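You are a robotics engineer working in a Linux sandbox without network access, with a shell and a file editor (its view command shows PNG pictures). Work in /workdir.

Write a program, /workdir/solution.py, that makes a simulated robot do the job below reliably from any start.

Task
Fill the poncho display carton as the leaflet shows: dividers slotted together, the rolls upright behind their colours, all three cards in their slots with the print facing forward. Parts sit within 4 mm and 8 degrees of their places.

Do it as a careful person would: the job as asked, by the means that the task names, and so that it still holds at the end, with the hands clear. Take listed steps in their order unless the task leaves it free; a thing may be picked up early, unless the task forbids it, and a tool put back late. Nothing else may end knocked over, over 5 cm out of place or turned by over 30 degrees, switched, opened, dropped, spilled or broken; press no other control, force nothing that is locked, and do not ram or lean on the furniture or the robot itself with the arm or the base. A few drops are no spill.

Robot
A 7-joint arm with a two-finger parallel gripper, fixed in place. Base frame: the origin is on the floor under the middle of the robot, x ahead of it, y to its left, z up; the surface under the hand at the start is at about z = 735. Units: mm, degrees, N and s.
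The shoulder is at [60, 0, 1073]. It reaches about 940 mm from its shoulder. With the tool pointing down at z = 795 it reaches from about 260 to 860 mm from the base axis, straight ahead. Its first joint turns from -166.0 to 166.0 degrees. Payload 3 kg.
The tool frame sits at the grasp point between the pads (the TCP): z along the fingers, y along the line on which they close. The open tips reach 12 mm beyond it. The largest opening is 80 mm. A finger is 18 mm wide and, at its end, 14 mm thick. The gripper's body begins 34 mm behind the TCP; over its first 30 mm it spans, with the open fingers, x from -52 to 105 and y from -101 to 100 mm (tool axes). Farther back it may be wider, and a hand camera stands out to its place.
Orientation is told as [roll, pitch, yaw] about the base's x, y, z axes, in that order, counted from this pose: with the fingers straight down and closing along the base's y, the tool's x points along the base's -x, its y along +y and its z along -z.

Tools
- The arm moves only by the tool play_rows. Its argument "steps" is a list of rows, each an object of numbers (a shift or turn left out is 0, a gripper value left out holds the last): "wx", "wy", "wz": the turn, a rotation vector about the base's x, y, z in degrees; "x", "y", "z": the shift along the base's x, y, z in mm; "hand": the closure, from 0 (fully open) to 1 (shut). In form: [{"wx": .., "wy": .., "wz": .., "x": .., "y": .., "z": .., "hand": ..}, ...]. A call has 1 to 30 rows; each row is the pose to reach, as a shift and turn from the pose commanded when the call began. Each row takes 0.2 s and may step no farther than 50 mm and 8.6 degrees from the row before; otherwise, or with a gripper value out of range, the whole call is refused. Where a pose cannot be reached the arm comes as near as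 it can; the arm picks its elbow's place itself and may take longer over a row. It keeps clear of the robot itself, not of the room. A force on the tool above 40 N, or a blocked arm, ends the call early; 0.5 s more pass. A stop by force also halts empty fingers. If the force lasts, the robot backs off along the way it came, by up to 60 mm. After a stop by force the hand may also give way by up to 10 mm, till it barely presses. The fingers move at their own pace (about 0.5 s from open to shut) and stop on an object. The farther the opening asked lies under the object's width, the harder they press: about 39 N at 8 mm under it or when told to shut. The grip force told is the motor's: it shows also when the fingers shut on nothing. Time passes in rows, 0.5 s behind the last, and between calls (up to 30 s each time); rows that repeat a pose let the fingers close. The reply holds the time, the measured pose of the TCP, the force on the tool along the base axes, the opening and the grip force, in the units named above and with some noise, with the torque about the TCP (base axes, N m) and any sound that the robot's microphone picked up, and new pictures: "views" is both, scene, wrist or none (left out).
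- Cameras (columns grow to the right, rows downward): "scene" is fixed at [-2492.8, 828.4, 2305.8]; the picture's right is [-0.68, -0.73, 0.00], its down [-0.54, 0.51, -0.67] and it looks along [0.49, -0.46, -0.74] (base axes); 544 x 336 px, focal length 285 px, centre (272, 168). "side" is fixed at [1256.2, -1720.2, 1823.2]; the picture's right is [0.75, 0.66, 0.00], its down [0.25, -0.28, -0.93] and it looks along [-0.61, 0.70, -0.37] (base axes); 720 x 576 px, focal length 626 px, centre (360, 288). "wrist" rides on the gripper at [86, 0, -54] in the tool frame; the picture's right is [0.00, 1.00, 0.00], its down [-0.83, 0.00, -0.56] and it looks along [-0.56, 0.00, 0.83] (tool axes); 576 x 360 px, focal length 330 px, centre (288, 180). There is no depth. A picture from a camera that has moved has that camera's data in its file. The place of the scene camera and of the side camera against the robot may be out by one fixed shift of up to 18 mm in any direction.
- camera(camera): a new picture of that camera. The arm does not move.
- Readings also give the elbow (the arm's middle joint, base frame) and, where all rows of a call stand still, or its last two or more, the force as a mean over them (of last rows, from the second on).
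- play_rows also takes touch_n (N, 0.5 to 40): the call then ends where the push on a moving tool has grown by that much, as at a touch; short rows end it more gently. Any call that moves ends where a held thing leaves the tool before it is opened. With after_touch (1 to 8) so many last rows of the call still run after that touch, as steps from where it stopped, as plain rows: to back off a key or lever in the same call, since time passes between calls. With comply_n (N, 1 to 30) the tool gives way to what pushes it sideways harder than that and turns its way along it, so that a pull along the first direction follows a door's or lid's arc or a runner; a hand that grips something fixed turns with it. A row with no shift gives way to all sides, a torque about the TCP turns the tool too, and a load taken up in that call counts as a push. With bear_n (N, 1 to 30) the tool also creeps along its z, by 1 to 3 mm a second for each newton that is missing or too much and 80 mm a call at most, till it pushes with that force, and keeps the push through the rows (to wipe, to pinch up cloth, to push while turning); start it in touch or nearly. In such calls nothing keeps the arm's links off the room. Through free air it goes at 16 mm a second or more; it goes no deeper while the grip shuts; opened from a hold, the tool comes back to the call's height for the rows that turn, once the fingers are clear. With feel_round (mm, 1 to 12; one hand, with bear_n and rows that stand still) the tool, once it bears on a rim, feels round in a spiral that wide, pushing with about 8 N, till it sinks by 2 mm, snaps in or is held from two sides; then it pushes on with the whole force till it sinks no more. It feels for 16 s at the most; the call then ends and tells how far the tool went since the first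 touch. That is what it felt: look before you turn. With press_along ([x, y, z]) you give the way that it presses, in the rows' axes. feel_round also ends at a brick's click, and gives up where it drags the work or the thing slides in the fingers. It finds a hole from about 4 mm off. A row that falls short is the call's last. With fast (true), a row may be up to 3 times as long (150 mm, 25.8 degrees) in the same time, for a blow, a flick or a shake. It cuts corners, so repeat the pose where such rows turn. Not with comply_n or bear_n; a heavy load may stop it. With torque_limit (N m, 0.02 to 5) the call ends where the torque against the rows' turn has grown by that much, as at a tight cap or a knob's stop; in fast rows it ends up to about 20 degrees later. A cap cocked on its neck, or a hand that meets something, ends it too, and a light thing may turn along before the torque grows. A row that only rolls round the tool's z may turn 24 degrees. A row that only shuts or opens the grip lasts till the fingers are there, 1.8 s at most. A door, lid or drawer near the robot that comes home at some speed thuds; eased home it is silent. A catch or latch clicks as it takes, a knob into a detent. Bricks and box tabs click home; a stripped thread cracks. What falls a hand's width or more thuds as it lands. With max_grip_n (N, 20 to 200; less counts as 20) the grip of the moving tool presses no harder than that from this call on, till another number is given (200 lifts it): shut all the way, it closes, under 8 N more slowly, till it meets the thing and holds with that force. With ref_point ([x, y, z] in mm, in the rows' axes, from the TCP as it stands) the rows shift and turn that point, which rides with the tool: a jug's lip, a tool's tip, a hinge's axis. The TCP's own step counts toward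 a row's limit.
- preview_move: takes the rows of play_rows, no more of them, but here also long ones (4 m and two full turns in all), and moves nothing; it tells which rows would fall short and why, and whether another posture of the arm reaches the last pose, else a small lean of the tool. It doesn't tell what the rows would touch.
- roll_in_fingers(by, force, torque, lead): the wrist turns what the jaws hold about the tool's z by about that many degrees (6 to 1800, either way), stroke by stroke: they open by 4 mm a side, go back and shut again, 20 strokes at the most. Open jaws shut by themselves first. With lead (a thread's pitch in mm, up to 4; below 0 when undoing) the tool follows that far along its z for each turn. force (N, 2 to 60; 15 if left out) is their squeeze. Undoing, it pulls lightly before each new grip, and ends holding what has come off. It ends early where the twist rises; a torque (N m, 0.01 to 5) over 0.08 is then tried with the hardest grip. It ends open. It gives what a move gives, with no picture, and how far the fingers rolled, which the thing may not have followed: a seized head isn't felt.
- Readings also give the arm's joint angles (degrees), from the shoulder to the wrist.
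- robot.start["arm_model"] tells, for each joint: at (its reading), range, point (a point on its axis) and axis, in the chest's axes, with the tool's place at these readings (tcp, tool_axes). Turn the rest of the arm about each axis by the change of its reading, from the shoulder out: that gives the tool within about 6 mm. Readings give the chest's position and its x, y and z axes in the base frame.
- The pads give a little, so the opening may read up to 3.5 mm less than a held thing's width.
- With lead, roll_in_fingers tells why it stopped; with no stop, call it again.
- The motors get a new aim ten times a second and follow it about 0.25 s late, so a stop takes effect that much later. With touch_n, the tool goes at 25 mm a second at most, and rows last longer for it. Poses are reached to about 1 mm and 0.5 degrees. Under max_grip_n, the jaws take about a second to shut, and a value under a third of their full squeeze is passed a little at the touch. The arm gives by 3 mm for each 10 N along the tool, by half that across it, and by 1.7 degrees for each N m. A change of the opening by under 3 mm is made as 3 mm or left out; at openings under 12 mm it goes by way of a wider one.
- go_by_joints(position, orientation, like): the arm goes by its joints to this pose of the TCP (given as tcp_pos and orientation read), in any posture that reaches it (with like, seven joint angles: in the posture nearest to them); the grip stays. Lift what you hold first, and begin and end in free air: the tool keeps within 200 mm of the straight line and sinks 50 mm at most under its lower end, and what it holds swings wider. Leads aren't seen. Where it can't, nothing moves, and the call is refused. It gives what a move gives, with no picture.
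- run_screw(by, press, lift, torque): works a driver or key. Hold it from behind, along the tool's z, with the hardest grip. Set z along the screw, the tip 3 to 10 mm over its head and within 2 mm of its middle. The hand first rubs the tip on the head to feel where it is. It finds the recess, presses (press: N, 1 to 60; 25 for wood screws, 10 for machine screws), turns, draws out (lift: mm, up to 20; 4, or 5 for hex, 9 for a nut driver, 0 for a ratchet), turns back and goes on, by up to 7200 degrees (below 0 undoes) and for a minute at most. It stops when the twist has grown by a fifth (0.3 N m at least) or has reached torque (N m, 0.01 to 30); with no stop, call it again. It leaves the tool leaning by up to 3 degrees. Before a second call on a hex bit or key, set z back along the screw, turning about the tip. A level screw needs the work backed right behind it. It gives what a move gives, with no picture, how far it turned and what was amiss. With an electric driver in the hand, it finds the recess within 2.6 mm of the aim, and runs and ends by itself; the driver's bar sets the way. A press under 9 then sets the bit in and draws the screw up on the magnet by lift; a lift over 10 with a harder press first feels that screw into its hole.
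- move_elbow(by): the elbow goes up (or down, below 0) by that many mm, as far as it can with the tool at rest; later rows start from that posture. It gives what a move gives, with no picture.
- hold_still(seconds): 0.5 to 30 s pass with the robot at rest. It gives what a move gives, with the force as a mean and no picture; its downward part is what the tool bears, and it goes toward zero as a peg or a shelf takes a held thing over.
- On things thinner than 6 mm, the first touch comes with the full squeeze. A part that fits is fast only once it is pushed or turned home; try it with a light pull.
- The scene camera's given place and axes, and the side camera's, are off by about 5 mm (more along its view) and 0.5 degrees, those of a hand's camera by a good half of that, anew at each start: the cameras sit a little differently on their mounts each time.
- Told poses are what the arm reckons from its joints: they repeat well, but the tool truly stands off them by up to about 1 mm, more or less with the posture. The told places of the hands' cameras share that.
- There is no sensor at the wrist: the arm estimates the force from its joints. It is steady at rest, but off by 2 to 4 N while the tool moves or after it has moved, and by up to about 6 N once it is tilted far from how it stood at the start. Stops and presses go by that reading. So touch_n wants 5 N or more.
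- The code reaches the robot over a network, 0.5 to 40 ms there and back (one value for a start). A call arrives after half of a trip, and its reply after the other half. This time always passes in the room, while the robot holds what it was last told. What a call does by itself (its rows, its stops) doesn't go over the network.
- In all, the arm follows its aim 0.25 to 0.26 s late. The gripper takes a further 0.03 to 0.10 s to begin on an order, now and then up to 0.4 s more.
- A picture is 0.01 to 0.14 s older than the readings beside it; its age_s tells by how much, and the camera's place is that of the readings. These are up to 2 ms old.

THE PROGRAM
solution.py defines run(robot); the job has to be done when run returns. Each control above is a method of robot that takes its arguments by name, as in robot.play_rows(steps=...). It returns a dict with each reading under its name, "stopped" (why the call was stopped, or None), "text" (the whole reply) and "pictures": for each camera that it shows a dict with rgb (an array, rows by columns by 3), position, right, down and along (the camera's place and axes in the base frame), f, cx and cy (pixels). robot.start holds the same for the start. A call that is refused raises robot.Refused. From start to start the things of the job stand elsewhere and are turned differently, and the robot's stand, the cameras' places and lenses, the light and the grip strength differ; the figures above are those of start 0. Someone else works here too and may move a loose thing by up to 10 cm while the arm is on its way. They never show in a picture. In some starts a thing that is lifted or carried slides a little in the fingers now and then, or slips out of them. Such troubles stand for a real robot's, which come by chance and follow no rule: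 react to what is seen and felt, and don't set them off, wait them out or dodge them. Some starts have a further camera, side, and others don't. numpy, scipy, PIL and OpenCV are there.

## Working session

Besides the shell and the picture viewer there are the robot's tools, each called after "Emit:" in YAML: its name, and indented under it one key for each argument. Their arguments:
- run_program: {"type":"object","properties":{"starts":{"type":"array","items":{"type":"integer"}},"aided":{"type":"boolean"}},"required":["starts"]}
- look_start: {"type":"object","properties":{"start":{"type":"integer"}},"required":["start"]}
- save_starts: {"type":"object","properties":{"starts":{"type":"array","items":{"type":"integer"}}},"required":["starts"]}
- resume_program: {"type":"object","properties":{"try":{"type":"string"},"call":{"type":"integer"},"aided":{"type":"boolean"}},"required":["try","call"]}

Start 0 reads:
time_s: 0.0
tcp_pos: [499.2, 229.3, 1015.9]
orientation: [0.0, 0.0, 0.0]
contact_force: [-0.4, 0.3, 0.0]
torque: [-0.06, -0.05, 0.02]
gripper_width: 79.9
grip_force: 0.0
joint angles: [27.4, -5.1, 0.2, 133.2, 0.0, 51.9, 27.5]
elbow: [108.0, 25.1, 1394.8]
chest position: [-0.2, -0.0, 1073.0]
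chest axes: [[1.0, 0.0, 0.0], [0.0, 1.0, 0.0], [0.0, 0.0, 1.0]]
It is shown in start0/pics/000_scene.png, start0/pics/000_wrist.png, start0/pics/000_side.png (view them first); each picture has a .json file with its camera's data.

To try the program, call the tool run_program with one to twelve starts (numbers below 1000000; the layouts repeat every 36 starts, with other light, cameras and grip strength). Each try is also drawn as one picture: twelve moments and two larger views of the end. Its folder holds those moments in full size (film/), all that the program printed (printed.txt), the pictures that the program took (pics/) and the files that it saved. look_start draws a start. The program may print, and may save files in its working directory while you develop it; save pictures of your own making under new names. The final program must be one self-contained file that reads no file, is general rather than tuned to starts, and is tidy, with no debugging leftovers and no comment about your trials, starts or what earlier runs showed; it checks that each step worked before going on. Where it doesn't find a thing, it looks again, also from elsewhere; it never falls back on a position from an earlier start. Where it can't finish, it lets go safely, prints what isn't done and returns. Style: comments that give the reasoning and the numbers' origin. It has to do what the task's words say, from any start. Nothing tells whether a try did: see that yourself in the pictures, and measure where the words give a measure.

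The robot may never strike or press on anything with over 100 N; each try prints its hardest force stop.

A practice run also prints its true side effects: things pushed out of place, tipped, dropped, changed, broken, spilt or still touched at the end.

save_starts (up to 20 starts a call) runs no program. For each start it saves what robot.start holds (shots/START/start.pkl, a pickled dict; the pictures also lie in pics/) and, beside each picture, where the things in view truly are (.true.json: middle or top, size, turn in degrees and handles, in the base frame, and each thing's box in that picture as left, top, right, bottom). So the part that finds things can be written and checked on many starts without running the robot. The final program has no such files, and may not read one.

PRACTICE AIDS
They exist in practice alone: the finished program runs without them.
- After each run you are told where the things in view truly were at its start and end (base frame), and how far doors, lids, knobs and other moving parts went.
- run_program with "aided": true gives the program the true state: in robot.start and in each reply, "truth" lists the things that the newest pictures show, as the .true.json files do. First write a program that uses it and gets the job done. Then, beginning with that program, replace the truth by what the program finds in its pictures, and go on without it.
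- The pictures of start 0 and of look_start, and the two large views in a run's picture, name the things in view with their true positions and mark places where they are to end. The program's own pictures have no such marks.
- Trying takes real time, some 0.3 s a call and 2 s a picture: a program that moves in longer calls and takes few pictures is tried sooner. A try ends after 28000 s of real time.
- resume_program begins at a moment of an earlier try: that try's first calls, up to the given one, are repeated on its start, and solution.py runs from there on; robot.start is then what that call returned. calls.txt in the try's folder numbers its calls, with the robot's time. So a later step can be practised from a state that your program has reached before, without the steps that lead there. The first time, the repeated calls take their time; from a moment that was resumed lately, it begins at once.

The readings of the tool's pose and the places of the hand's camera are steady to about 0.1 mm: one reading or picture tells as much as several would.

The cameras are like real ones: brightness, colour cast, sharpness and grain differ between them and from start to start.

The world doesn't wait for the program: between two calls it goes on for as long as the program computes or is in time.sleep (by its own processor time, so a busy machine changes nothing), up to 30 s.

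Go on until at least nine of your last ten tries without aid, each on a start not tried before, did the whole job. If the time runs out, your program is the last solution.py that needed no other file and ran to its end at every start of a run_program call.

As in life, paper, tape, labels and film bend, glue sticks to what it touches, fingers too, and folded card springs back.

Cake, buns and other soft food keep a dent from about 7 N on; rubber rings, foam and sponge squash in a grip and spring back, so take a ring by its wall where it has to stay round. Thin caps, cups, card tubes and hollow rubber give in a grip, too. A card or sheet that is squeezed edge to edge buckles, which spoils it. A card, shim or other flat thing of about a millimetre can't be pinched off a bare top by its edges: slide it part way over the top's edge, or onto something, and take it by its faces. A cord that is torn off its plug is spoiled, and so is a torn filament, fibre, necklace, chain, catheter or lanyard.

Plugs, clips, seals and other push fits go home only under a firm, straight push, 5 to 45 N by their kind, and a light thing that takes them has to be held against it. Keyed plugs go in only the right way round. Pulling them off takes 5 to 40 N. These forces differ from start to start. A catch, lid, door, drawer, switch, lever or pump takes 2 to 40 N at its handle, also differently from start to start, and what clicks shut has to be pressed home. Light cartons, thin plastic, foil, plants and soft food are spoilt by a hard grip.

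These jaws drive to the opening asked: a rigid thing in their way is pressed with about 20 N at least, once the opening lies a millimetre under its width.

```bash
cd /workdir; ls -laR . | head -50; for f in start0/pics/*.json; do echo $f; cat $f; echo; done
```

```text
.:
total 16
drwxr-xr-x  4 agent agent 4096 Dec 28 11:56 .
drwxr-xr-x 22 root  root  4096 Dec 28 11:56 ..
drwxr-xr-x  2 agent agent 4096 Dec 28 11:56 pics
drwxr-xr-x  3 agent agent 4096 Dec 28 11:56 start0

./pics:
total 8
drwxr-xr-x 2 agent agent 4096 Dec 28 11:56 .
drwxr-xr-x 4 agent agent 4096 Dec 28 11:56 ..

./start0:
total 12
drwxr-xr-x 3 agent agent 4096 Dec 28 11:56 .
drwxr-xr-x 4 agent agent 4096 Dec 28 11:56 ..
drwxr-xr-x 2 agent agent 4096 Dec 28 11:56 pics

./start0/pics:
total 1368
drwxr-xr-x 2 agent agent   4096 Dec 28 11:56 .
drwxr-xr-x 3 agent agent   4096 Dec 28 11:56 ..
-rw-r--r-- 1 agent agent    196 Jan  1  1970 000_scene.json
-rw-r--r-- 1 agent agent 358853 Jan  1  1970 000_scene.png
-rw-r--r-- 1 agent agent    198 Jan  1  1970 000_side.json
-rw-r--r-- 1 agent agent 675640 Jan  1  1970 000_side.png
-rw-r--r-- 1 agent agent    191 Jan  1  1970 000_wrist.json
-rw-r--r-- 1 agent agent 343848 Jan  1  1970 000_wrist.png
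start0/pics/000_scene.json
{"position": [-2492.8, 828.4, 2305.8], "right": [-0.6845, -0.729, 0.0], "down": [-0.5395, 0.5066, -0.6726], "along": [0.4903, -0.4604, -0.74], "f": 285.2, "cx": 272.0, "cy": 168.0, "age_s": 0.097}
start0/pics/000_side.json
{"position": [1256.2, -1720.2, 1823.2], "right": [0.7509, 0.6604, 0.0], "down": [0.2461, -0.2799, -0.9279], "along": [-0.6128, 0.6968, -0.3727], "f": 625.9, "cx": 360.0, "cy": 288.0, "age_s": 0.088}
start0/pics/000_wrist.json
{"position": [412.6, 228.6, 1069.3], "right": [-0.0018, 1.0, -0.001], "down": [0.8268, 0.0019, 0.5625], "along": [0.5625, 0.0002, -0.8268], "f": 329.6, "cx": 288.0, "cy": 180.0, "age_s": 0.1}
```

View /workdir/start0/pics/000_scene.png

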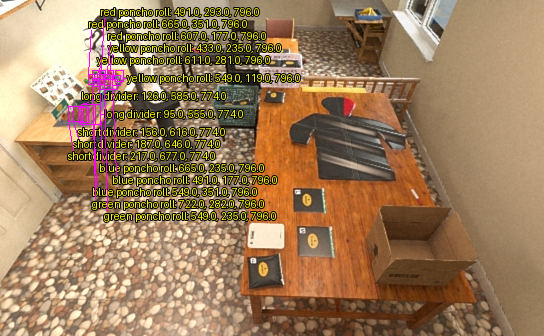

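View /workdir/start0/pics/000_wrist.png

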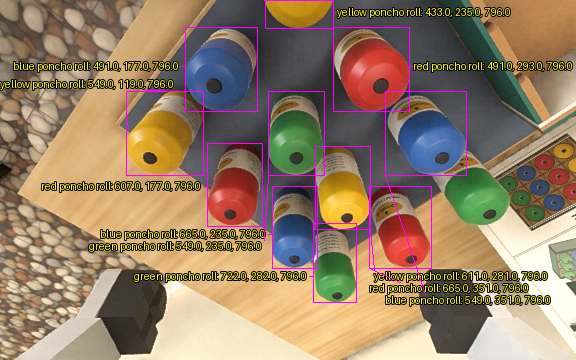

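View /workdir/start0/pics/000_side.png

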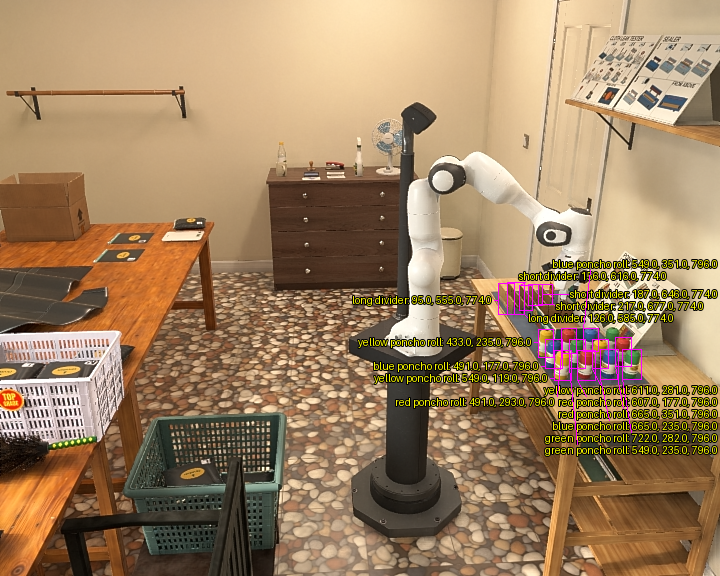

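Emit:
save_starts:
  starts: [0,1,2,3,4,5,6,7,8,9,10,11,12,13,14,15,16,17,18,19]

```text
shots/0: start.pkl, pics/000_scene.true.json, pics/000_wrist.true.json, pics/000_side.true.json
shots/1: start.pkl, pics/000_scene.true.json, pics/000_wrist.true.json, pics/000_side.true.json
shots/2: start.pkl, pics/000_scene.true.json, pics/000_wrist.true.json, pics/000_side.true.json
shots/3: start.pkl, pics/000_scene.true.json, pics/000_wrist.true.json, pics/000_side.true.json
shots/4: start.pkl, pics/000_scene.true.json, pics/000_wrist.true.json, pics/000_side.true.json
shots/5: start.pkl, pics/000_scene.true.json, pics/000_wrist.true.json, pics/000_side.true.json
shots/6: start.pkl, pics/000_scene.true.json, pics/000_wrist.true.json, pics/000_side.true.json
shots/7: start.pkl, pics/000_scene.true.json, pics/000_wrist.true.json, pics/000_side.true.json
shots/8: start.pkl, pics/000_scene.true.json, pics/000_wrist.true.json, pics/000_side.true.json
shots/9: start.pkl, pics/000_scene.true.json, pics/000_wrist.true.json, pics/000_side.true.json
shots/10: start.pkl, pics/000_scene.true.json, pics/000_wrist.true.json, pics/000_side.true.json
shots/11: start.pkl, pics/000_scene.true.json, pics/000_wrist.true.json, pics/000_side.true.json
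shots/12: start.pkl, pics/000_scene.true.json, pics/000_wrist.true.json, pics/000_side.true.json
shots/13: start.pkl, pics/000_scene.true.json, pics/000_wrist.true.json, pics/000_side.true.json
shots/14: start.pkl, pics/000_scene.true.json, pics/000_wrist.true.json, pics/000_side.true.json
shots/15: start.pkl, pics/000_scene.true.json, pics/000_wrist.true.json, pics/000_side.true.json
shots/16: start.pkl, pics/000_scene.true.json, pics/000_wrist.true.json, pics/000_side.true.json
shots/17: start.pkl, pics/000_scene.true.json, pics/000_wrist.true.json, pics/000_side.true.json
shots/18: start.pkl, pics/000_scene.true.json, pics/000_wrist.true.json, pics/000_side.true.json
shots/19: start.pkl, pics/000_scene.true.json, pics/000_wrist.true.json, pics/000_side.true.json
```

Emit:
look_start:
  start: 1

```text
time_s: 0.0
tcp_pos: [366.8, 422.7, 1006.5]
orientation: [0.0, 0.0, 0.0]
contact_force: [0.0, 0.0, -0.1]
torque: [0.01, 0.01, 0.0]
gripper_width: 80.0
grip_force: 0.0
joint angles: [53.9, 0.1, 0.1, 128.5, 0.0, 51.4, 54.0]
elbow: [109.0, 67.0, 1389.2]
chest position: [-0.0, -0.0, 1072.9]
chest axes: [[1.0, 0.0, 0.0], [0.0, 1.0, 0.0], [0.0, 0.0, 1.0]]
pictures: runs/002_start1/pics/000_scene.png, runs/002_start1/pics/000_wrist.png, runs/002_start1/pics/000_side.png
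```

```bash
cd /workdir; ls -R shots/0 runs; for f in shots/0/pics/*.true.json; do echo $f; cat $f; echo; done; python3 -c "
import pickle
d=pickle.load(open('shots/0/start.pkl','rb'))
for k,v in d.items():
    if k!='pictures': print(k,v)
print({k:list(v.keys()) for k,v in d['pictures'].items()})
"; nproc; free -g; python3 --version; pip list 2>/dev/null
```

```text
runs:
002_start1

runs/002_start1:
pics

runs/002_start1/pics:
000_scene.json
000_scene.png
000_side.json
000_side.png
000_wrist.json
000_wrist.png

shots/0:
pics
start.pkl

shots/0/pics:
000_scene.json
000_scene.png
000_scene.true.json
000_side.json
000_side.png
000_side.true.json
000_wrist.json
000_wrist.png
000_wrist.true.json
shots/0/pics/000_scene.true.json
{"time_s": 0.0, "things": [{"name": "long divider", "centre": [95.0, 555.0, 774.0], "size": [221.0, 3.0, 56.0], "yaw": -45.0, "tilt": 0, "foot_top_z": [746.0, 802.0], "box": [86, 104, 100, 124]}, {"name": "long divider", "centre": [126.0, 585.0, 774.0], "size": [221.0, 3.0, 56.0], "yaw": -45.0, "tilt": 0, "foot_top_z": [746.0, 802.0], "box": [81, 104, 95, 124]}, {"name": "short divider", "centre": [156.0, 616.0, 774.0], "size": [154.0, 3.0, 56.0], "yaw": -45.0, "tilt": 0, "foot_top_z": [746.0, 802.0], "box": [78, 107, 88, 122]}, {"name": "short divider", "centre": [187.0, 646.0, 774.0], "size": [154.0, 3.0, 56.0], "yaw": -45.0, "tilt": 0, "foot_top_z": [746.0, 802.0], "box": [73, 106, 83, 121]}, {"name": "short divider", "centre": [217.0, 677.0, 774.0], "size": [154.0, 3.0, 56.0], "yaw": -45.0, "tilt": 0, "foot_top_z": [746.0, 802.0], "box": [68, 106, 78, 121]}, {"name": "yellow poncho roll", "centre": [549.0, 119.0, 796.0], "size": [46.0, 46.0, 100.0], "yaw": -36.0, "tilt": 0, "foot_top_z": [746.0, 846.0], "box": [115, 70, 123, 81]}, {"name": "yellow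 poncho roll", "centre": [611.0, 281.0, 796.0], "size": [46.0, 46.0, 100.0], "yaw": 65.0, "tilt": 0, "foot_top_z": [746.0, 846.0], "box": [97, 74, 103, 84]}, {"name": "yellow poncho roll", "centre": [433.0, 235.0, 796.0], "size": [46.0, 46.0, 100.0], "yaw": -70.0, "tilt": 0, "foot_top_z": [746.0, 846.0], "box": [108, 79, 117, 89]}, {"name": "red poncho roll", "centre": [607.0, 177.0, 796.0], "size": [46.0, 46.0, 100.0], "yaw": -35.0, "tilt": 0, "foot_top_z": [746.0, 846.0], "box": [107, 70, 113, 79]}, {"name": "red poncho roll", "centre": [665.0, 351.0, 796.0], "size": [46.0, 46.0, 100.0], "yaw": -50.0, "tilt": 0, "foot_top_z": [746.0, 846.0], "box": [88, 74, 94, 84]}, {"name": "red poncho roll", "centre": [491.0, 293.0, 796.0], "size": [46.0, 46.0, 100.0], "yaw": -69.0, "tilt": 0, "foot_top_z": [746.0, 846.0], "box": [100, 79, 108, 89]}, {"name": "blue poncho roll", "centre": [665.0, 235.0, 796.0], "size": [46.0, 46.0, 100.0], "yaw": -34.0, "tilt": 0, "foot_top_z": [746.0, 846.0], "box": [99, 70, 105, 79]}, {"name": "blue poncho roll", "centre": [491.0, 177.0, 796.0], "size": [46.0, 46.0, 100.0], "yaw": -53.0, "tilt": 0, "foot_top_z": [746.0, 846.0], "box": [112, 75, 120, 85]}, {"name": "blue poncho roll", "centre": [549.0, 351.0, 796.0], "size": [46.0, 46.0, 100.0], "yaw": -68.0, "tilt": 0, "foot_top_z": [746.0, 846.0], "box": [92, 78, 100, 86]}, {"name": "green poncho roll", "centre": [722.0, 282.0, 796.0], "size": [46.0, 46.0, 100.0], "yaw": 55.0, "tilt": 0, "foot_top_z": [746.0, 846.0], "box": [92, 70, 99, 80]}, {"name": "green poncho roll", "centre": [549.0, 235.0, 796.0], "size": [46.0, 46.0, 100.0], "yaw": -52.0, "tilt": 0, "foot_top_z": [746.0, 846.0], "box": [104, 74, 110, 85]}]}
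shots/0/pics/000_side.true.json
{"time_s": 0.0, "things": [{"name": "long divider", "centre": [95.0, 555.0, 774.0], "size": [221.0, 3.0, 56.0], "yaw": -45.0, "tilt": 0, "foot_top_z": [746.0, 802.0], "box": [498, 283, 514, 314]}, {"name": "long divider", "centre": [126.0, 585.0, 774.0], "size": [221.0, 3.0, 56.0], "yaw": -45.0, "tilt": 0, "foot_top_z": [746.0, 802.0], "box": [507, 282, 524, 314]}, {"name": "short divider", "centre": [156.0, 616.0, 774.0], "size": [154.0, 3.0, 56.0], "yaw": -45.0, "tilt": 0, "foot_top_z": [746.0, 802.0], "box": [519, 285, 532, 310]}, {"name": "short divider", "centre": [187.0, 646.0, 774.0], "size": [154.0, 3.0, 56.0], "yaw": -45.0, "tilt": 0, "foot_top_z": [746.0, 802.0], "box": [528, 284, 542, 305]}, {"name": "short divider", "centre": [217.0, 677.0, 774.0], "size": [154.0, 3.0, 56.0], "yaw": -45.0, "tilt": 0, "foot_top_z": [746.0, 802.0], "box": [538, 284, 552, 304]}, {"name": "yellow poncho roll", "centre": [549.0, 119.0, 796.0], "size": [46.0, 46.0, 100.0], "yaw": -36.0, "tilt": 0, "foot_top_z": [746.0, 846.0], "box": [554, 350, 571, 380]}, {"name": "yellow poncho roll", "centre": [611.0, 281.0, 796.0], "size": [46.0, 46.0, 100.0], "yaw": 65.0, "tilt": 0, "foot_top_z": [746.0, 846.0], "box": [592, 339, 608, 368]}, {"name": "yellow poncho roll", "centre": [433.0, 235.0, 796.0], "size": [46.0, 46.0, 100.0], "yaw": -70.0, "tilt": 0, "foot_top_z": [746.0, 846.0], "box": [538, 329, 553, 357]}, {"name": "red poncho roll", "centre": [607.0, 177.0, 796.0], "size": [46.0, 46.0, 100.0], "yaw": -35.0, "tilt": 0, "foot_top_z": [746.0, 846.0], "box": [577, 350, 595, 380]}, {"name": "red poncho roll", "centre": [665.0, 351.0, 796.0], "size": [46.0, 46.0, 100.0], "yaw": -50.0, "tilt": 0, "foot_top_z": [746.0, 846.0], "box": [615, 337, 631, 366]}, {"name":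 "red poncho roll", "centre": [491.0, 293.0, 796.0], "size": [46.0, 46.0, 100.0], "yaw": -69.0, "tilt": 0, "foot_top_z": [746.0, 846.0], "box": [561, 328, 576, 353]}, {"name": "blue poncho roll", "centre": [665.0, 235.0, 796.0], "size": [46.0, 46.0, 100.0], "yaw": -34.0, "tilt": 0, "foot_top_z": [746.0, 846.0], "box": [600, 349, 618, 379]}, {"name": "blue poncho roll", "centre": [491.0, 177.0, 796.0], "size": [46.0, 46.0, 100.0], "yaw": -53.0, "tilt": 0, "foot_top_z": [746.0, 846.0], "box": [545, 339, 562, 368]}, {"name": "blue poncho roll", "centre": [549.0, 351.0, 796.0], "size": [46.0, 46.0, 100.0], "yaw": -68.0, "tilt": 0, "foot_top_z": [746.0, 846.0], "box": [583, 328, 598, 351]}, {"name": "green poncho roll", "centre": [722.0, 282.0, 796.0], "size": [46.0, 46.0, 100.0], "yaw": 55.0, "tilt": 0, "foot_top_z": [746.0, 846.0], "box": [622, 349, 641, 379]}, {"name": "green poncho roll", "centre": [549.0, 235.0, 796.0], "size": [46.0, 46.0, 100.0], "yaw": -52.0, "tilt": 0, "foot_top_z": [746.0, 846.0], "box": [569, 339, 585, 368]}]}
shots/0/pics/000_wrist.true.json
{"time_s": 0.0, "things": [{"name": "long divider", "centre": [95.0, 555.0, 774.0], "size": [221.0, 3.0, 56.0], "yaw": -45.0, "tilt": 0, "foot_top_z": [746.0, 802.0]}, {"name": "long divider", "centre": [126.0, 585.0, 774.0], "size": [221.0, 3.0, 56.0], "yaw": -45.0, "tilt": 0, "foot_top_z": [746.0, 802.0]}, {"name": "short divider", "centre": [156.0, 616.0, 774.0], "size": [154.0, 3.0, 56.0], "yaw": -45.0, "tilt": 0, "foot_top_z": [746.0, 802.0]}, {"name": "short divider", "centre": [187.0, 646.0, 774.0], "size": [154.0, 3.0, 56.0], "yaw": -45.0, "tilt": 0, "foot_top_z": [746.0, 802.0]}, {"name": "short divider", "centre": [217.0, 677.0, 774.0], "size": [154.0, 3.0, 56.0], "yaw": -45.0, "tilt": 0, "foot_top_z":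 [746.0, 802.0]}, {"name": "yellow poncho roll", "centre": [549.0, 119.0, 796.0], "size": [46.0, 46.0, 100.0], "yaw": -36.0, "tilt": 0, "foot_top_z": [746.0, 846.0], "box": [126, 91, 203, 175]}, {"name": "yellow poncho roll", "centre": [611.0, 281.0, 796.0], "size": [46.0, 46.0, 100.0], "yaw": 65.0, "tilt": 0, "foot_top_z": [746.0, 846.0], "box": [315, 146, 370, 229]}, {"name": "yellow poncho roll", "centre": [433.0, 235.0, 796.0], "size": [46.0, 46.0, 100.0], "yaw": -70.0, "tilt": 0, "foot_top_z": [746.0, 846.0], "box": [265, 0, 333, 28]}, {"name": "red poncho roll", "centre": [607.0, 177.0, 796.0], "size": [46.0, 46.0, 100.0], "yaw": -35.0, "tilt": 0, "foot_top_z": [746.0, 846.0], "box": [207, 143, 262, 226]}, {"name": "red poncho roll", "centre": [665.0, 351.0, 796.0], "size": [46.0, 46.0, 100.0], "yaw": -50.0, "tilt": 0, "foot_top_z": [746.0, 846.0], "box": [369, 186, 431, 268]}, {"name": "red poncho roll", "centre": [491.0, 293.0, 796.0], "size": [46.0, 46.0, 100.0], "yaw": -69.0, "tilt": 0, "foot_top_z": [746.0, 846.0], "box": [333, 27, 409, 111]}, {"name": "blue poncho roll", "centre": [665.0, 235.0, 796.0], "size": [46.0, 46.0, 100.0], "yaw": -34.0, "tilt": 0, "foot_top_z": [746.0, 846.0], "box": [272, 186, 317, 268]}, {"name": "blue poncho roll", "centre": [491.0, 177.0, 796.0], "size": [46.0, 46.0, 100.0], "yaw": -53.0, "tilt": 0, "foot_top_z": [746.0, 846.0], "box": [185, 27, 257, 111]}, {"name": "blue poncho roll", "centre": [549.0, 351.0, 796.0], "size": [46.0, 46.0, 100.0], "yaw": -68.0, "tilt": 0, "foot_top_z": [746.0, 846.0], "box": [385, 91, 466, 175]}, {"name": "green poncho roll", "centre": [722.0, 282.0, 796.0], "size": [46.0, 46.0, 100.0], "yaw": 55.0, "tilt": 0, "foot_top_z": [746.0, 846.0], "box": [313, 223, 356, 302]}, {"name": "green poncho roll",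 "centre": [549.0, 235.0, 796.0], "size": [46.0, 46.0, 100.0], "yaw": -52.0, "tilt": 0, "foot_top_z": [746.0, 846.0], "box": [268, 91, 324, 175]}]}
stopped None
text time_s: 0.0
tcp_pos: [499.2, 229.3, 1015.9]
orientation: [0.0, 0.0, 0.0]
contact_force: [-0.4, 0.3, 0.0]
torque: [-0.06, -0.05, 0.02]
gripper_width: 79.9
grip_force: 0.0
joint angles: [27.4, -5.1, 0.2, 133.2, 0.0, 51.9, 27.5]
elbow: [108.0, 25.1, 1394.8]
chest position: [-0.2, -0.0, 1073.0]
chest axes: [[1.0, 0.0, 0.0], [0.0, 1.0, 0.0], [0.0, 0.0, 1.0]]
time_s 0.0
tcp_pos [499.2, 229.3, 1015.9]
orientation [0.0, 0.0, 0.0]
contact_force [-0.4, 0.3, 0.0]
torque [-0.06, -0.05, 0.02]
gripper_width 79.9
grip_force 0.0
joint angles [27.4, -5.1, 0.2, 133.2, 0.0, 51.9, 27.5]
elbow [108.0, 25.1, 1394.8]
chest position [-0.2, -0.0, 1073.0]
chest axes [[1.0, 0.0, 0.0], [0.0, 1.0, 0.0], [0.0, 0.0, 1.0]]
arm_model {'at': [27.37, -5.06, 0.19, 133.17, 0.0, 51.87, 27.54], 'range': [[-164.0, 164.0], [-99.0, 99.0], [-164.0, 164.0], [6.0, 174.0], [-164.0, 164.0], [-33.0, 179.0], [-209.0, 119.0]], 'point': [[60.0, 0.0, 0.0], [60.0, 0.0, 0.0], [35.2, -12.8, 314.8], [108.1, 25.2, 322.0], [421.1, 188.6, 150.0], [421.1, 188.6, 150.0], [499.1, 229.3, 43.0]], 'axis': [[0.0, 0.0, 1.0], [-0.4598, 0.888, 0.0], [-0.0783, -0.0406, 0.9961], [-0.4628, 0.8865, -0.0003], [0.6976, 0.364, -0.6172], [-0.4628, 0.8865, -0.0003], [0.0004, -0.0001, -1.0]], 'slides': [False, False, False, False, False, False, False], 'tcp': [499.2, 229.3, -57.0], 'tool_axes': [[-1.0, -0.0005, -0.0004], [-0.0005, 1.0, -0.0001], [0.0004, -0.0001, -1.0]]}
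{'scene': ['position', 'right', 'down', 'along', 'f', 'cx', 'cy', 'age_s', 'rgb'], 'wrist': ['position', 'right', 'down', 'along', 'f', 'cx', 'cy', 'age_s', 'rgb'], 'side': ['position', 'right', 'down', 'along', 'f', 'cx', 'cy', 'age_s', 'rgb']}
2
               total        used        free      shared  buff/cache   available
Mem:               3           0           3           0           0           3
Swap:              0           0           0
Python 3.13.15
```

View /workdir/runs/002_start1/pics/000_wrist.png

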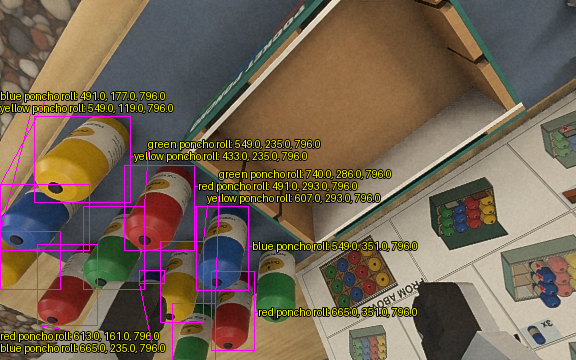

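View /workdir/runs/002_start1/pics/000_side.png

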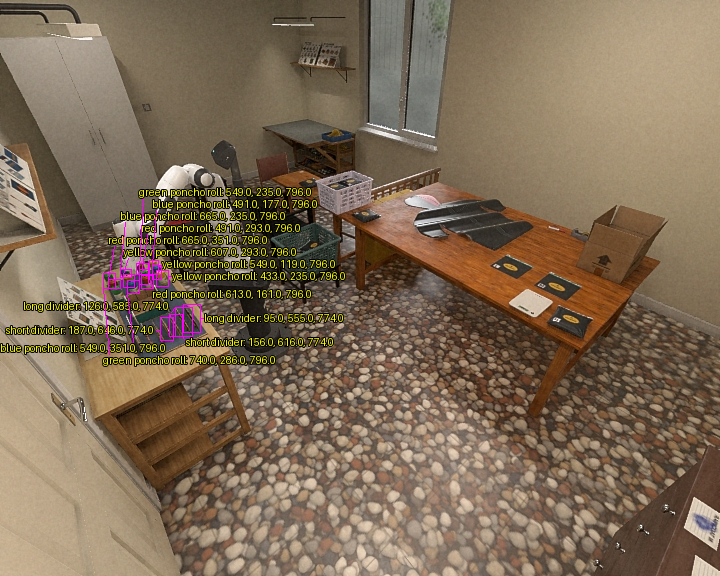

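Emit:
save_starts:
  starts: [20,21,22,23,24,25,26,27,28,29,30,31,32,33,34,35,36,37,72,73]

```text
shots/20: start.pkl, pics/000_scene.true.json, pics/000_wrist.true.json, pics/000_side.true.json
shots/21: start.pkl, pics/000_scene.true.json, pics/000_wrist.true.json, pics/000_side.true.json
shots/22: start.pkl, pics/000_scene.true.json, pics/000_wrist.true.json, pics/000_side.true.json
shots/23: start.pkl, pics/000_scene.true.json, pics/000_wrist.true.json, pics/000_side.true.json
shots/24: start.pkl, pics/000_scene.true.json, pics/000_wrist.true.json, pics/000_side.true.json
shots/25: start.pkl, pics/000_scene.true.json, pics/000_wrist.true.json, pics/000_side.true.json
shots/26: start.pkl, pics/000_scene.true.json, pics/000_wrist.true.json, pics/000_side.true.json
shots/27: start.pkl, pics/000_scene.true.json, pics/000_wrist.true.json, pics/000_side.true.json
shots/28: start.pkl, pics/000_scene.true.json, pics/000_wrist.true.json, pics/000_side.true.json
shots/29: start.pkl, pics/000_scene.true.json, pics/000_wrist.true.json, pics/000_side.true.json
shots/30: start.pkl, pics/000_scene.true.json, pics/000_wrist.true.json, pics/000_side.true.json
shots/31: start.pkl, pics/000_scene.true.json, pics/000_wrist.true.json, pics/000_side.true.json
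shots/32: start.pkl, pics/000_scene.true.json, pics/000_wrist.true.json, pics/000_side.true.json
shots/33: start.pkl, pics/000_scene.true.json, pics/000_wrist.true.json, pics/000_side.true.json
shots/34: start.pkl, pics/000_scene.true.json, pics/000_wrist.true.json, pics/000_side.true.json
shots/35: start.pkl, pics/000_scene.true.json, pics/000_wrist.true.json, pics/000_side.true.json
shots/36: start.pkl, pics/000_scene.true.json, pics/000_wrist.true.json, pics/000_side.true.json
shots/37: start.pkl, pics/000_scene.true.json, pics/000_wrist.true.json, pics/000_side.true.json
shots/72: start.pkl, pics/000_scene.true.json, pics/000_wrist.true.json, pics/000_side.true.json
shots/73: start.pkl, pics/000_scene.true.json, pics/000_wrist.true.json, pics/000_side.true.json
```

```bash
cd /workdir; cat > /tmp/a.py <<'E'
import pickle,json,glob,os
import numpy as np, cv2
for s in sorted(int(x) for x in os.listdir('shots')):
    d=pickle.load(open(f'shots/{s}/start.pkl','rb'))
    t=json.load(open(f'shots/{s}/pics/000_wrist.true.json'))['things']
    print(s,d['tcp_pos'],d['orientation'],list(d['pictures']),round(d['pictures']['wrist']['f']),d['chest position'])
    print('   ',[(x['name'][:5],x['centre'],x['yaw']) for x in t if 'roll' not in x['name']])
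    print('   ',[(x['name'][:1],int(x['centre'][0]),int(x['centre'][1])) for x in t if 'roll'  in x['name']])
ims=[cv2.imread(f'shots/{s}/pics/000_wrist.png') for s in range(12)]
cv2.imwrite('/tmp/m.png',np.vstack([np.hstack(ims[i*3:i*3+3]) for i in range(4)]))
E
python3 /tmp/a.py | cut -c1-330 | head -60
```

```text
0 [499.2, 229.3, 1015.9] [0.0, 0.0, 0.0] ['scene', 'wrist', 'side'] 330 [-0.2, -0.0, 1073.0]
    [('long ', [95.0, 555.0, 774.0], -45.0), ('long ', [126.0, 585.0, 774.0], -45.0), ('short', [156.0, 616.0, 774.0], -45.0), ('short', [187.0, 646.0, 774.0], -45.0), ('short', [217.0, 677.0, 774.0], -45.0)]
    [('y', 549, 119), ('y', 611, 281), ('y', 433, 235), ('r', 607, 177), ('r', 665, 351), ('r', 491, 293), ('b', 665, 235), ('b', 491, 177), ('b', 549, 351), ('g', 722, 282), ('g', 549, 235)]
1 [366.8, 422.7, 1006.5] [0.0, 0.0, 0.0] ['scene', 'wrist', 'side'] 330 [-0.0, -0.0, 1072.9]
    [('long ', [95.0, 555.0, 774.0], -45.0), ('long ', [126.0, 585.0, 774.0], -45.0), ('short', [156.0, 616.0, 774.0], -45.0), ('short', [187.0, 646.0, 774.0], -45.0), ('short', [217.0, 677.0, 774.0], -45.0)]
    [('y', 549, 119), ('y', 607, 293), ('y', 433, 235), ('r', 613, 161), ('r', 665, 351), ('r', 491, 293), ('b', 665, 235), ('b', 491, 177), ('b', 549, 351), ('g', 740, 286), ('g', 549, 235)]
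2 [398.5, 304.1, 1060.0] [0.1, -0.1, 0.0] ['scene', 'wrist', 'side'] 330 [-0.0, -0.1, 1073.1]
    [('long ', [131.0, 590.0, 774.0], -45.0), ('long ', [161.0, 621.0, 774.0], -45.0), ('short', [192.0, 651.0, 774.0], -45.0), ('short', [222.0, 682.0, 774.0], -45.0), ('short', [252.0, 712.0, 774.0], -45.0)]
    [('y', 584, 154), ('y', 642, 328), ('y', 468, 270), ('r', 642, 212), ('r', 700, 386), ('r', 526, 328), ('b', 700, 270), ('b', 526, 212), ('b', 584, 386), ('g', 745, 327), ('g', 584, 270)]
3 [437.4, 211.4, 1024.3] [0.0, -0.2, 0.0] ['scene', 'wrist', 'side'] 330 [0.1, 0.1, 1073.1]
    [('long ', [131.0, 590.0, 774.0], -45.0), ('long ', [161.0, 621.0, 774.0], -45.0), ('short', [192.0, 651.0, 774.0], -45.0), ('short', [222.0, 682.0, 774.0], -45.0), ('short', [252.0, 712.0, 774.0], -45.0)]
    [('y', 589, 163), ('y', 652, 321), ('y', 468, 270), ('r', 642, 212), ('r', 700, 386), ('r', 526, 328), ('b', 700, 270), ('b', 526, 212), ('b', 576, 397), ('g', 758, 328), ('g', 584, 270)]
4 [191.3, 335.3, 1085.7] [0.1, 0.0, 0.0] ['scene', 'wrist', 'side'] 330 [0.1, -0.2, 1073.0]
    [('long ', [166.0, 555.0, 774.0], -45.0), ('long ', [197.0, 585.0, 774.0], -45.0), ('short', [227.0, 616.0, 774.0], -45.0), ('short', [257.0, 646.0, 774.0], -45.0), ('short', [288.0, 677.0, 774.0], -45.0)]
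    [('y', 619, 119), ('y', 677, 293), ('y', 503, 235), ('r', 693, 178), ('r', 729, 339), ('r', 561, 293), ('b', 735, 235), ('b', 561, 177), ('b', 619, 351), ('g', 793, 293), ('g', 619, 235)]
5 [127.9, 537.7, 1077.8] [0.1, 0.0, 0.0] ['scene', 'wrist', 'side'] 330 [0.0, 0.2, 1073.0]
    [('long ', [166.0, 555.0, 774.0], -45.0), ('long ', [197.0, 585.0, 774.0], -45.0), ('short', [227.0, 616.0, 774.0], -45.0), ('short', [257.0, 646.0, 774.0], -45.0), ('short', [288.0, 677.0, 774.0], -45.0)]
    [('y', 619, 119), ('y', 677, 293), ('y', 484, 244), ('r', 677, 177), ('r', 735, 351), ('r', 561, 293), ('b', 735, 235), ('b', 571, 182), ('b', 619, 351), ('g', 793, 293), ('g', 619, 235)]
6 [242.4, 410.7, 1007.4] [0.0, 0.0, 0.0] ['scene', 'wrist', 'side'] 330 [-0.0, -0.1, 1073.0]
    [('long ', [60.0, 520.0, 774.0], -45.0), ('long ', [91.0, 550.0, 774.0], -45.0), ('short', [121.0, 581.0, 774.0], -45.0), ('short', [151.0, 611.0, 774.0], -45.0), ('short', [182.0, 641.0, 774.0], -45.0)]
    [('y', 513, 83), ('y', 571, 257), ('y', 386, 205), ('r', 571, 141), ('r', 629, 315), ('r', 455, 257), ('b', 629, 199), ('b', 455, 141), ('b', 513, 315), ('g', 687, 257), ('g', 513, 199)]
7 [259.2, 474.0, 1038.5] [0.0, 0.0, 0.0] ['scene', 'wrist', 'side'] 330 [-0.1, 0.1, 1073.1]
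    [('long ', [202.0, 590.0, 774.0], -45.0), ('long ', [232.0, 621.0, 774.0], -45.0), ('short', [262.0, 651.0, 774.0], -45.0), ('short', [293.0, 682.0, 774.0], -45.0), ('short', [323.0, 712.0, 774.0], -45.0)]
    [('y', 655, 154), ('y', 713, 328), ('y', 539, 270), ('r', 713, 212), ('r', 761, 376), ('r', 597, 328), ('b', 775, 259), ('b', 605, 219), ('b', 655, 386), ('g', 840, 338), ('g', 655, 270)]
8 [195.0, 502.6, 1023.6] [0.0, 0.0, 0.0] ['scene', 'wrist', 'side'] 330 [0.0, 0.1, 1073.1]
    [('long ', [166.0, 555.0, 774.0], -45.0), ('long ', [197.0, 585.0, 774.0], -45.0), ('short', [227.0, 616.0, 774.0], -45.0), ('short', [257.0, 646.0, 774.0], -45.0), ('short', [288.0, 677.0, 774.0], -45.0)]
    [('y', 619, 98), ('y', 677, 293), ('y', 488, 226), ('r', 677, 177), ('r', 735, 351), ('r', 561, 293), ('b', 735, 235), ('b', 573, 177), ('b', 619, 351), ('g', 793, 293), ('g', 619, 235)]
9 [162.6, 344.6, 1085.2] [0.3, -0.1, 0.0] ['scene', 'wrist', 'side'] 330 [-0.0, -0.1, 1073.1]
    [('long ', [202.0, 590.0, 774.0], -45.0), ('long ', [232.0, 621.0, 774.0], -45.0), ('short', [262.0, 651.0, 774.0], -45.0), ('short', [293.0, 682.0, 774.0], -45.0), ('short', [323.0, 712.0, 774.0], -45.0)]
    [('y', 652, 143), ('y', 713, 328), ('y', 539, 270), ('r', 713, 212), ('r', 771, 386), ('r', 597, 328), ('b', 771, 270), ('b', 597, 212), ('b', 655, 386), ('g', 829, 328), ('g', 655, 270)]
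10 [196.7, 353.3, 1047.6] [0.1, -0.1, 0.0] ['scene', 'wrist', 'side'] 330 [-0.2, -0.1, 1072.8]
    [('long ', [202.0, 590.0, 774.0], -45.0), ('long ', [232.0, 621.0, 774.0], -45.0), ('short', [262.0, 651.0, 774.0], -45.0), ('short', [293.0, 682.0, 774.0], -45.0), ('short', [323.0, 712.0, 774.0], -45.0)]
    [('y', 655, 154), ('y', 713, 328), ('y', 539, 270), ('r', 713, 212), ('r', 771, 386), ('r', 597, 328), ('b', 760, 278), ('b', 597, 212), ('b', 655, 386), ('g', 829, 328), ('g', 655, 270)]
11 [139.2, 510.5, 1020.4] [0.0, 0.0, 0.0] ['scene', 'wrist', 'side'] 330 [0.1, 0.1, 1073.1]
    [('long ', [166.0, 555.0, 774.0], -45.0), ('long ', [197.0, 585.0, 774.0], -45.0), ('short', [227.0, 616.0, 774.0], -45.0), ('short', [257.0, 646.0, 774.0], -45.0), ('short', [288.0, 677.0, 774.0], -45.0)]
    [('y', 619, 119), ('y', 677, 293), ('y', 503, 235), ('r', 677, 177), ('r', 735, 351), ('r', 561, 293), ('b', 735, 235), ('b', 561, 177), ('b', 619, 351), ('g', 776, 292), ('g', 619, 235)]
12 [472.5, 110.1, 1033.8] [0.0, 0.0, 0.0] ['scene', 'wrist', 'side'] 330 [0.1, -0.1, 1073.0]
    [('long ', [-11.0, 590.0, 774.0], -45.0), ('long ', [20.0, 621.0, 774.0], -45.0), ('short', [50.0, 651.0, 774.0], -45.0), ('short', [81.0, 682.0, 774.0], -45.0), ('short', [111.0, 712.0, 774.0], -45.0)]
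    [('y', 443, 154), ('y', 501, 328), ('y', 323, 291), ('r', 506, 204), ('r', 559, 386), ('r', 397, 329), ('b', 559, 270), ('b', 397, 209), ('b', 443, 386), ('g', 617, 328), ('g', 443, 270)]
13 [142.8, 373.0, 1085.4] [0.0, 0.0, 0.0] ['scene', 'wrist', 'side'] 330 [-0.1, 0.1, 1073.0]
    [('long ', [95.0, 626.0, 774.0], -45.0), ('long ', [126.0, 656.0, 774.0], -45.0), ('short', [156.0, 687.0, 774.0], -45.0), ('short', [187.0, 717.0, 774.0], -45.0), ('short', [217.0, 747.0, 774.0], -45.0)]
    [('y', 549, 190), ('y', 607, 363), ('y', 433, 305), ('r', 607, 247), ('r', 665, 421), ('r', 491, 363), ('b', 665, 305), ('b', 491, 247), ('b', 549, 421), ('g', 723, 363), ('g', 549, 305)]
14 [404.2, 387.4, 1023.5] [0.0, 0.0, 0.0] ['scene', 'wrist', 'side'] 330 [-0.2, 0.0, 1072.8]
    [('long ', [166.0, 484.0, 774.0], -45.0), ('long ', [197.0, 515.0, 774.0], -45.0), ('short', [227.0, 545.0, 774.0], -45.0), ('short', [257.0, 576.0, 774.0], -45.0), ('short', [288.0, 606.0, 774.0], -45.0)]
    [('y', 619, 48), ('y', 677, 222), ('y', 503, 164), ('r', 677, 106), ('r', 735, 280), ('r', 561, 222), ('b', 735, 164), ('b', 579, 110), ('b', 619, 280), ('g', 793, 222), ('g', 619, 164)]
15 [196.0, 375.4, 1106.8] [0.1, 0.0, 0.1] ['scene', 'wrist', 'side'] 330 [-0.1, -0.0, 1073.0]
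    [('long ', [60.0, 520.0, 774.0], -45.0), ('long ', [91.0, 550.0, 774.0], -45.0), ('short', [121.0, 581.0, 774.0], -45.0), ('short', [151.0, 611.0, 774.0], -45.0), ('short', [182.0, 641.0, 774.0], -45.0)]
    [('y', 513, 83), ('y', 571, 257), ('y', 397, 199), ('r', 578, 129), ('r', 629, 315), ('r', 455, 257), ('b', 629, 199), ('b', 455, 141), ('b', 513, 315), ('g', 687, 257), ('g', 513, 199)]
16 [378.8, 169.2, 1083.8] [0.0, 0.0, 0.0] ['scene', 'wrist', 'side'] 330 [-0.0, 0.0, 1072.9]
    [('long ', [237.0, 555.0, 774.0], -45.0), ('long ', [267.0, 585.0, 774.0], -45.0), ('short', [298.0, 616.0, 774.0], -45.0), ('short', [328.0, 646.0, 774.0], -45.0), ('short', [359.0, 677.0, 774.0], -45.0)]
    [('y', 690, 119), ('y', 748, 293), ('y', 583, 249), ('r', 748, 177), ('r', 806, 351), ('r', 632, 293), ('b', 806, 235), ('b', 634, 168), ('b', 690, 351), ('g', 880, 294), ('g', 690, 235)]
17 [85.5, 412.9, 1013.7] [0.0, 0.0, 0.0] ['scene', 'wrist', 'side'] 330 [0.0, -0.0, 1073.2]
    [('long ', [25.0, 555.0, 774.0], -45.0), ('long ', [55.0, 585.0, 774.0], -45.0), ('short', [86.0, 616.0, 774.0], -45.0), ('short', [116.0, 646.0, 774.0], -45.0), ('short', [146.0, 677.0, 774.0], -45.0)]
    [('y', 478, 119), ('y', 536, 293), ('y', 362, 235), ('r', 536, 177), ('r', 594, 351), ('r', 420, 293), ('b', 594, 235), ('b', 420, 177), ('b', 478, 351), ('g', 652, 293), ('g', 478, 235)]
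18 [144.0, 378.2, 1111.6] [0.0, 0.0, 0.0] ['scene', 'wrist', 'side'] 330 [-0.0, 0.0, 1073.0]
    [('long ', [131.0, 449.0, 774.0], -45.0), ('long ', [161.0, 479.0, 774.0], -45.0), ('short', [192.0, 510.0, 774.0], -45.0), ('short', [222.0, 540.0, 774.0], -45.0), ('short', [252.0, 571.0, 774.0], -45.0)]
    [('y', 581, -3), ('y', 642, 187), ('y', 468, 129), ('r', 653, 56), ('r', 700, 245), ('r', 526, 187), ('b', 700, 129), ('b', 526, 71), ('b', 584, 245), ('g', 758, 187), ('g', 584, 129)]
19 [391.1, 399.8, 1007.5] [-0.1, 0.1, 0.0] ['scene', 'wrist', 'side'] 330 [0.2, -0.2, 1073.1]
    [('long ', [166.0, 626.0, 774.0], -45.0), ('long ', [197.0, 656.0, 774.0], -45.0), ('short', [227.0, 687.0, 774.0], -45.0), ('short', [257.0, 717.0, 774.0], -45.0), ('short', [288.0, 747.0, 774.0], -45.0)]
    [('y', 619, 189), ('y', 677, 363), ('y', 503, 305), ('r', 677, 247), ('r', 735, 421), ('r', 561, 363), ('b', 735, 305), ('b', 561, 247), ('b', 619, 421), ('g', 807, 375), ('g', 619, 305)]
```

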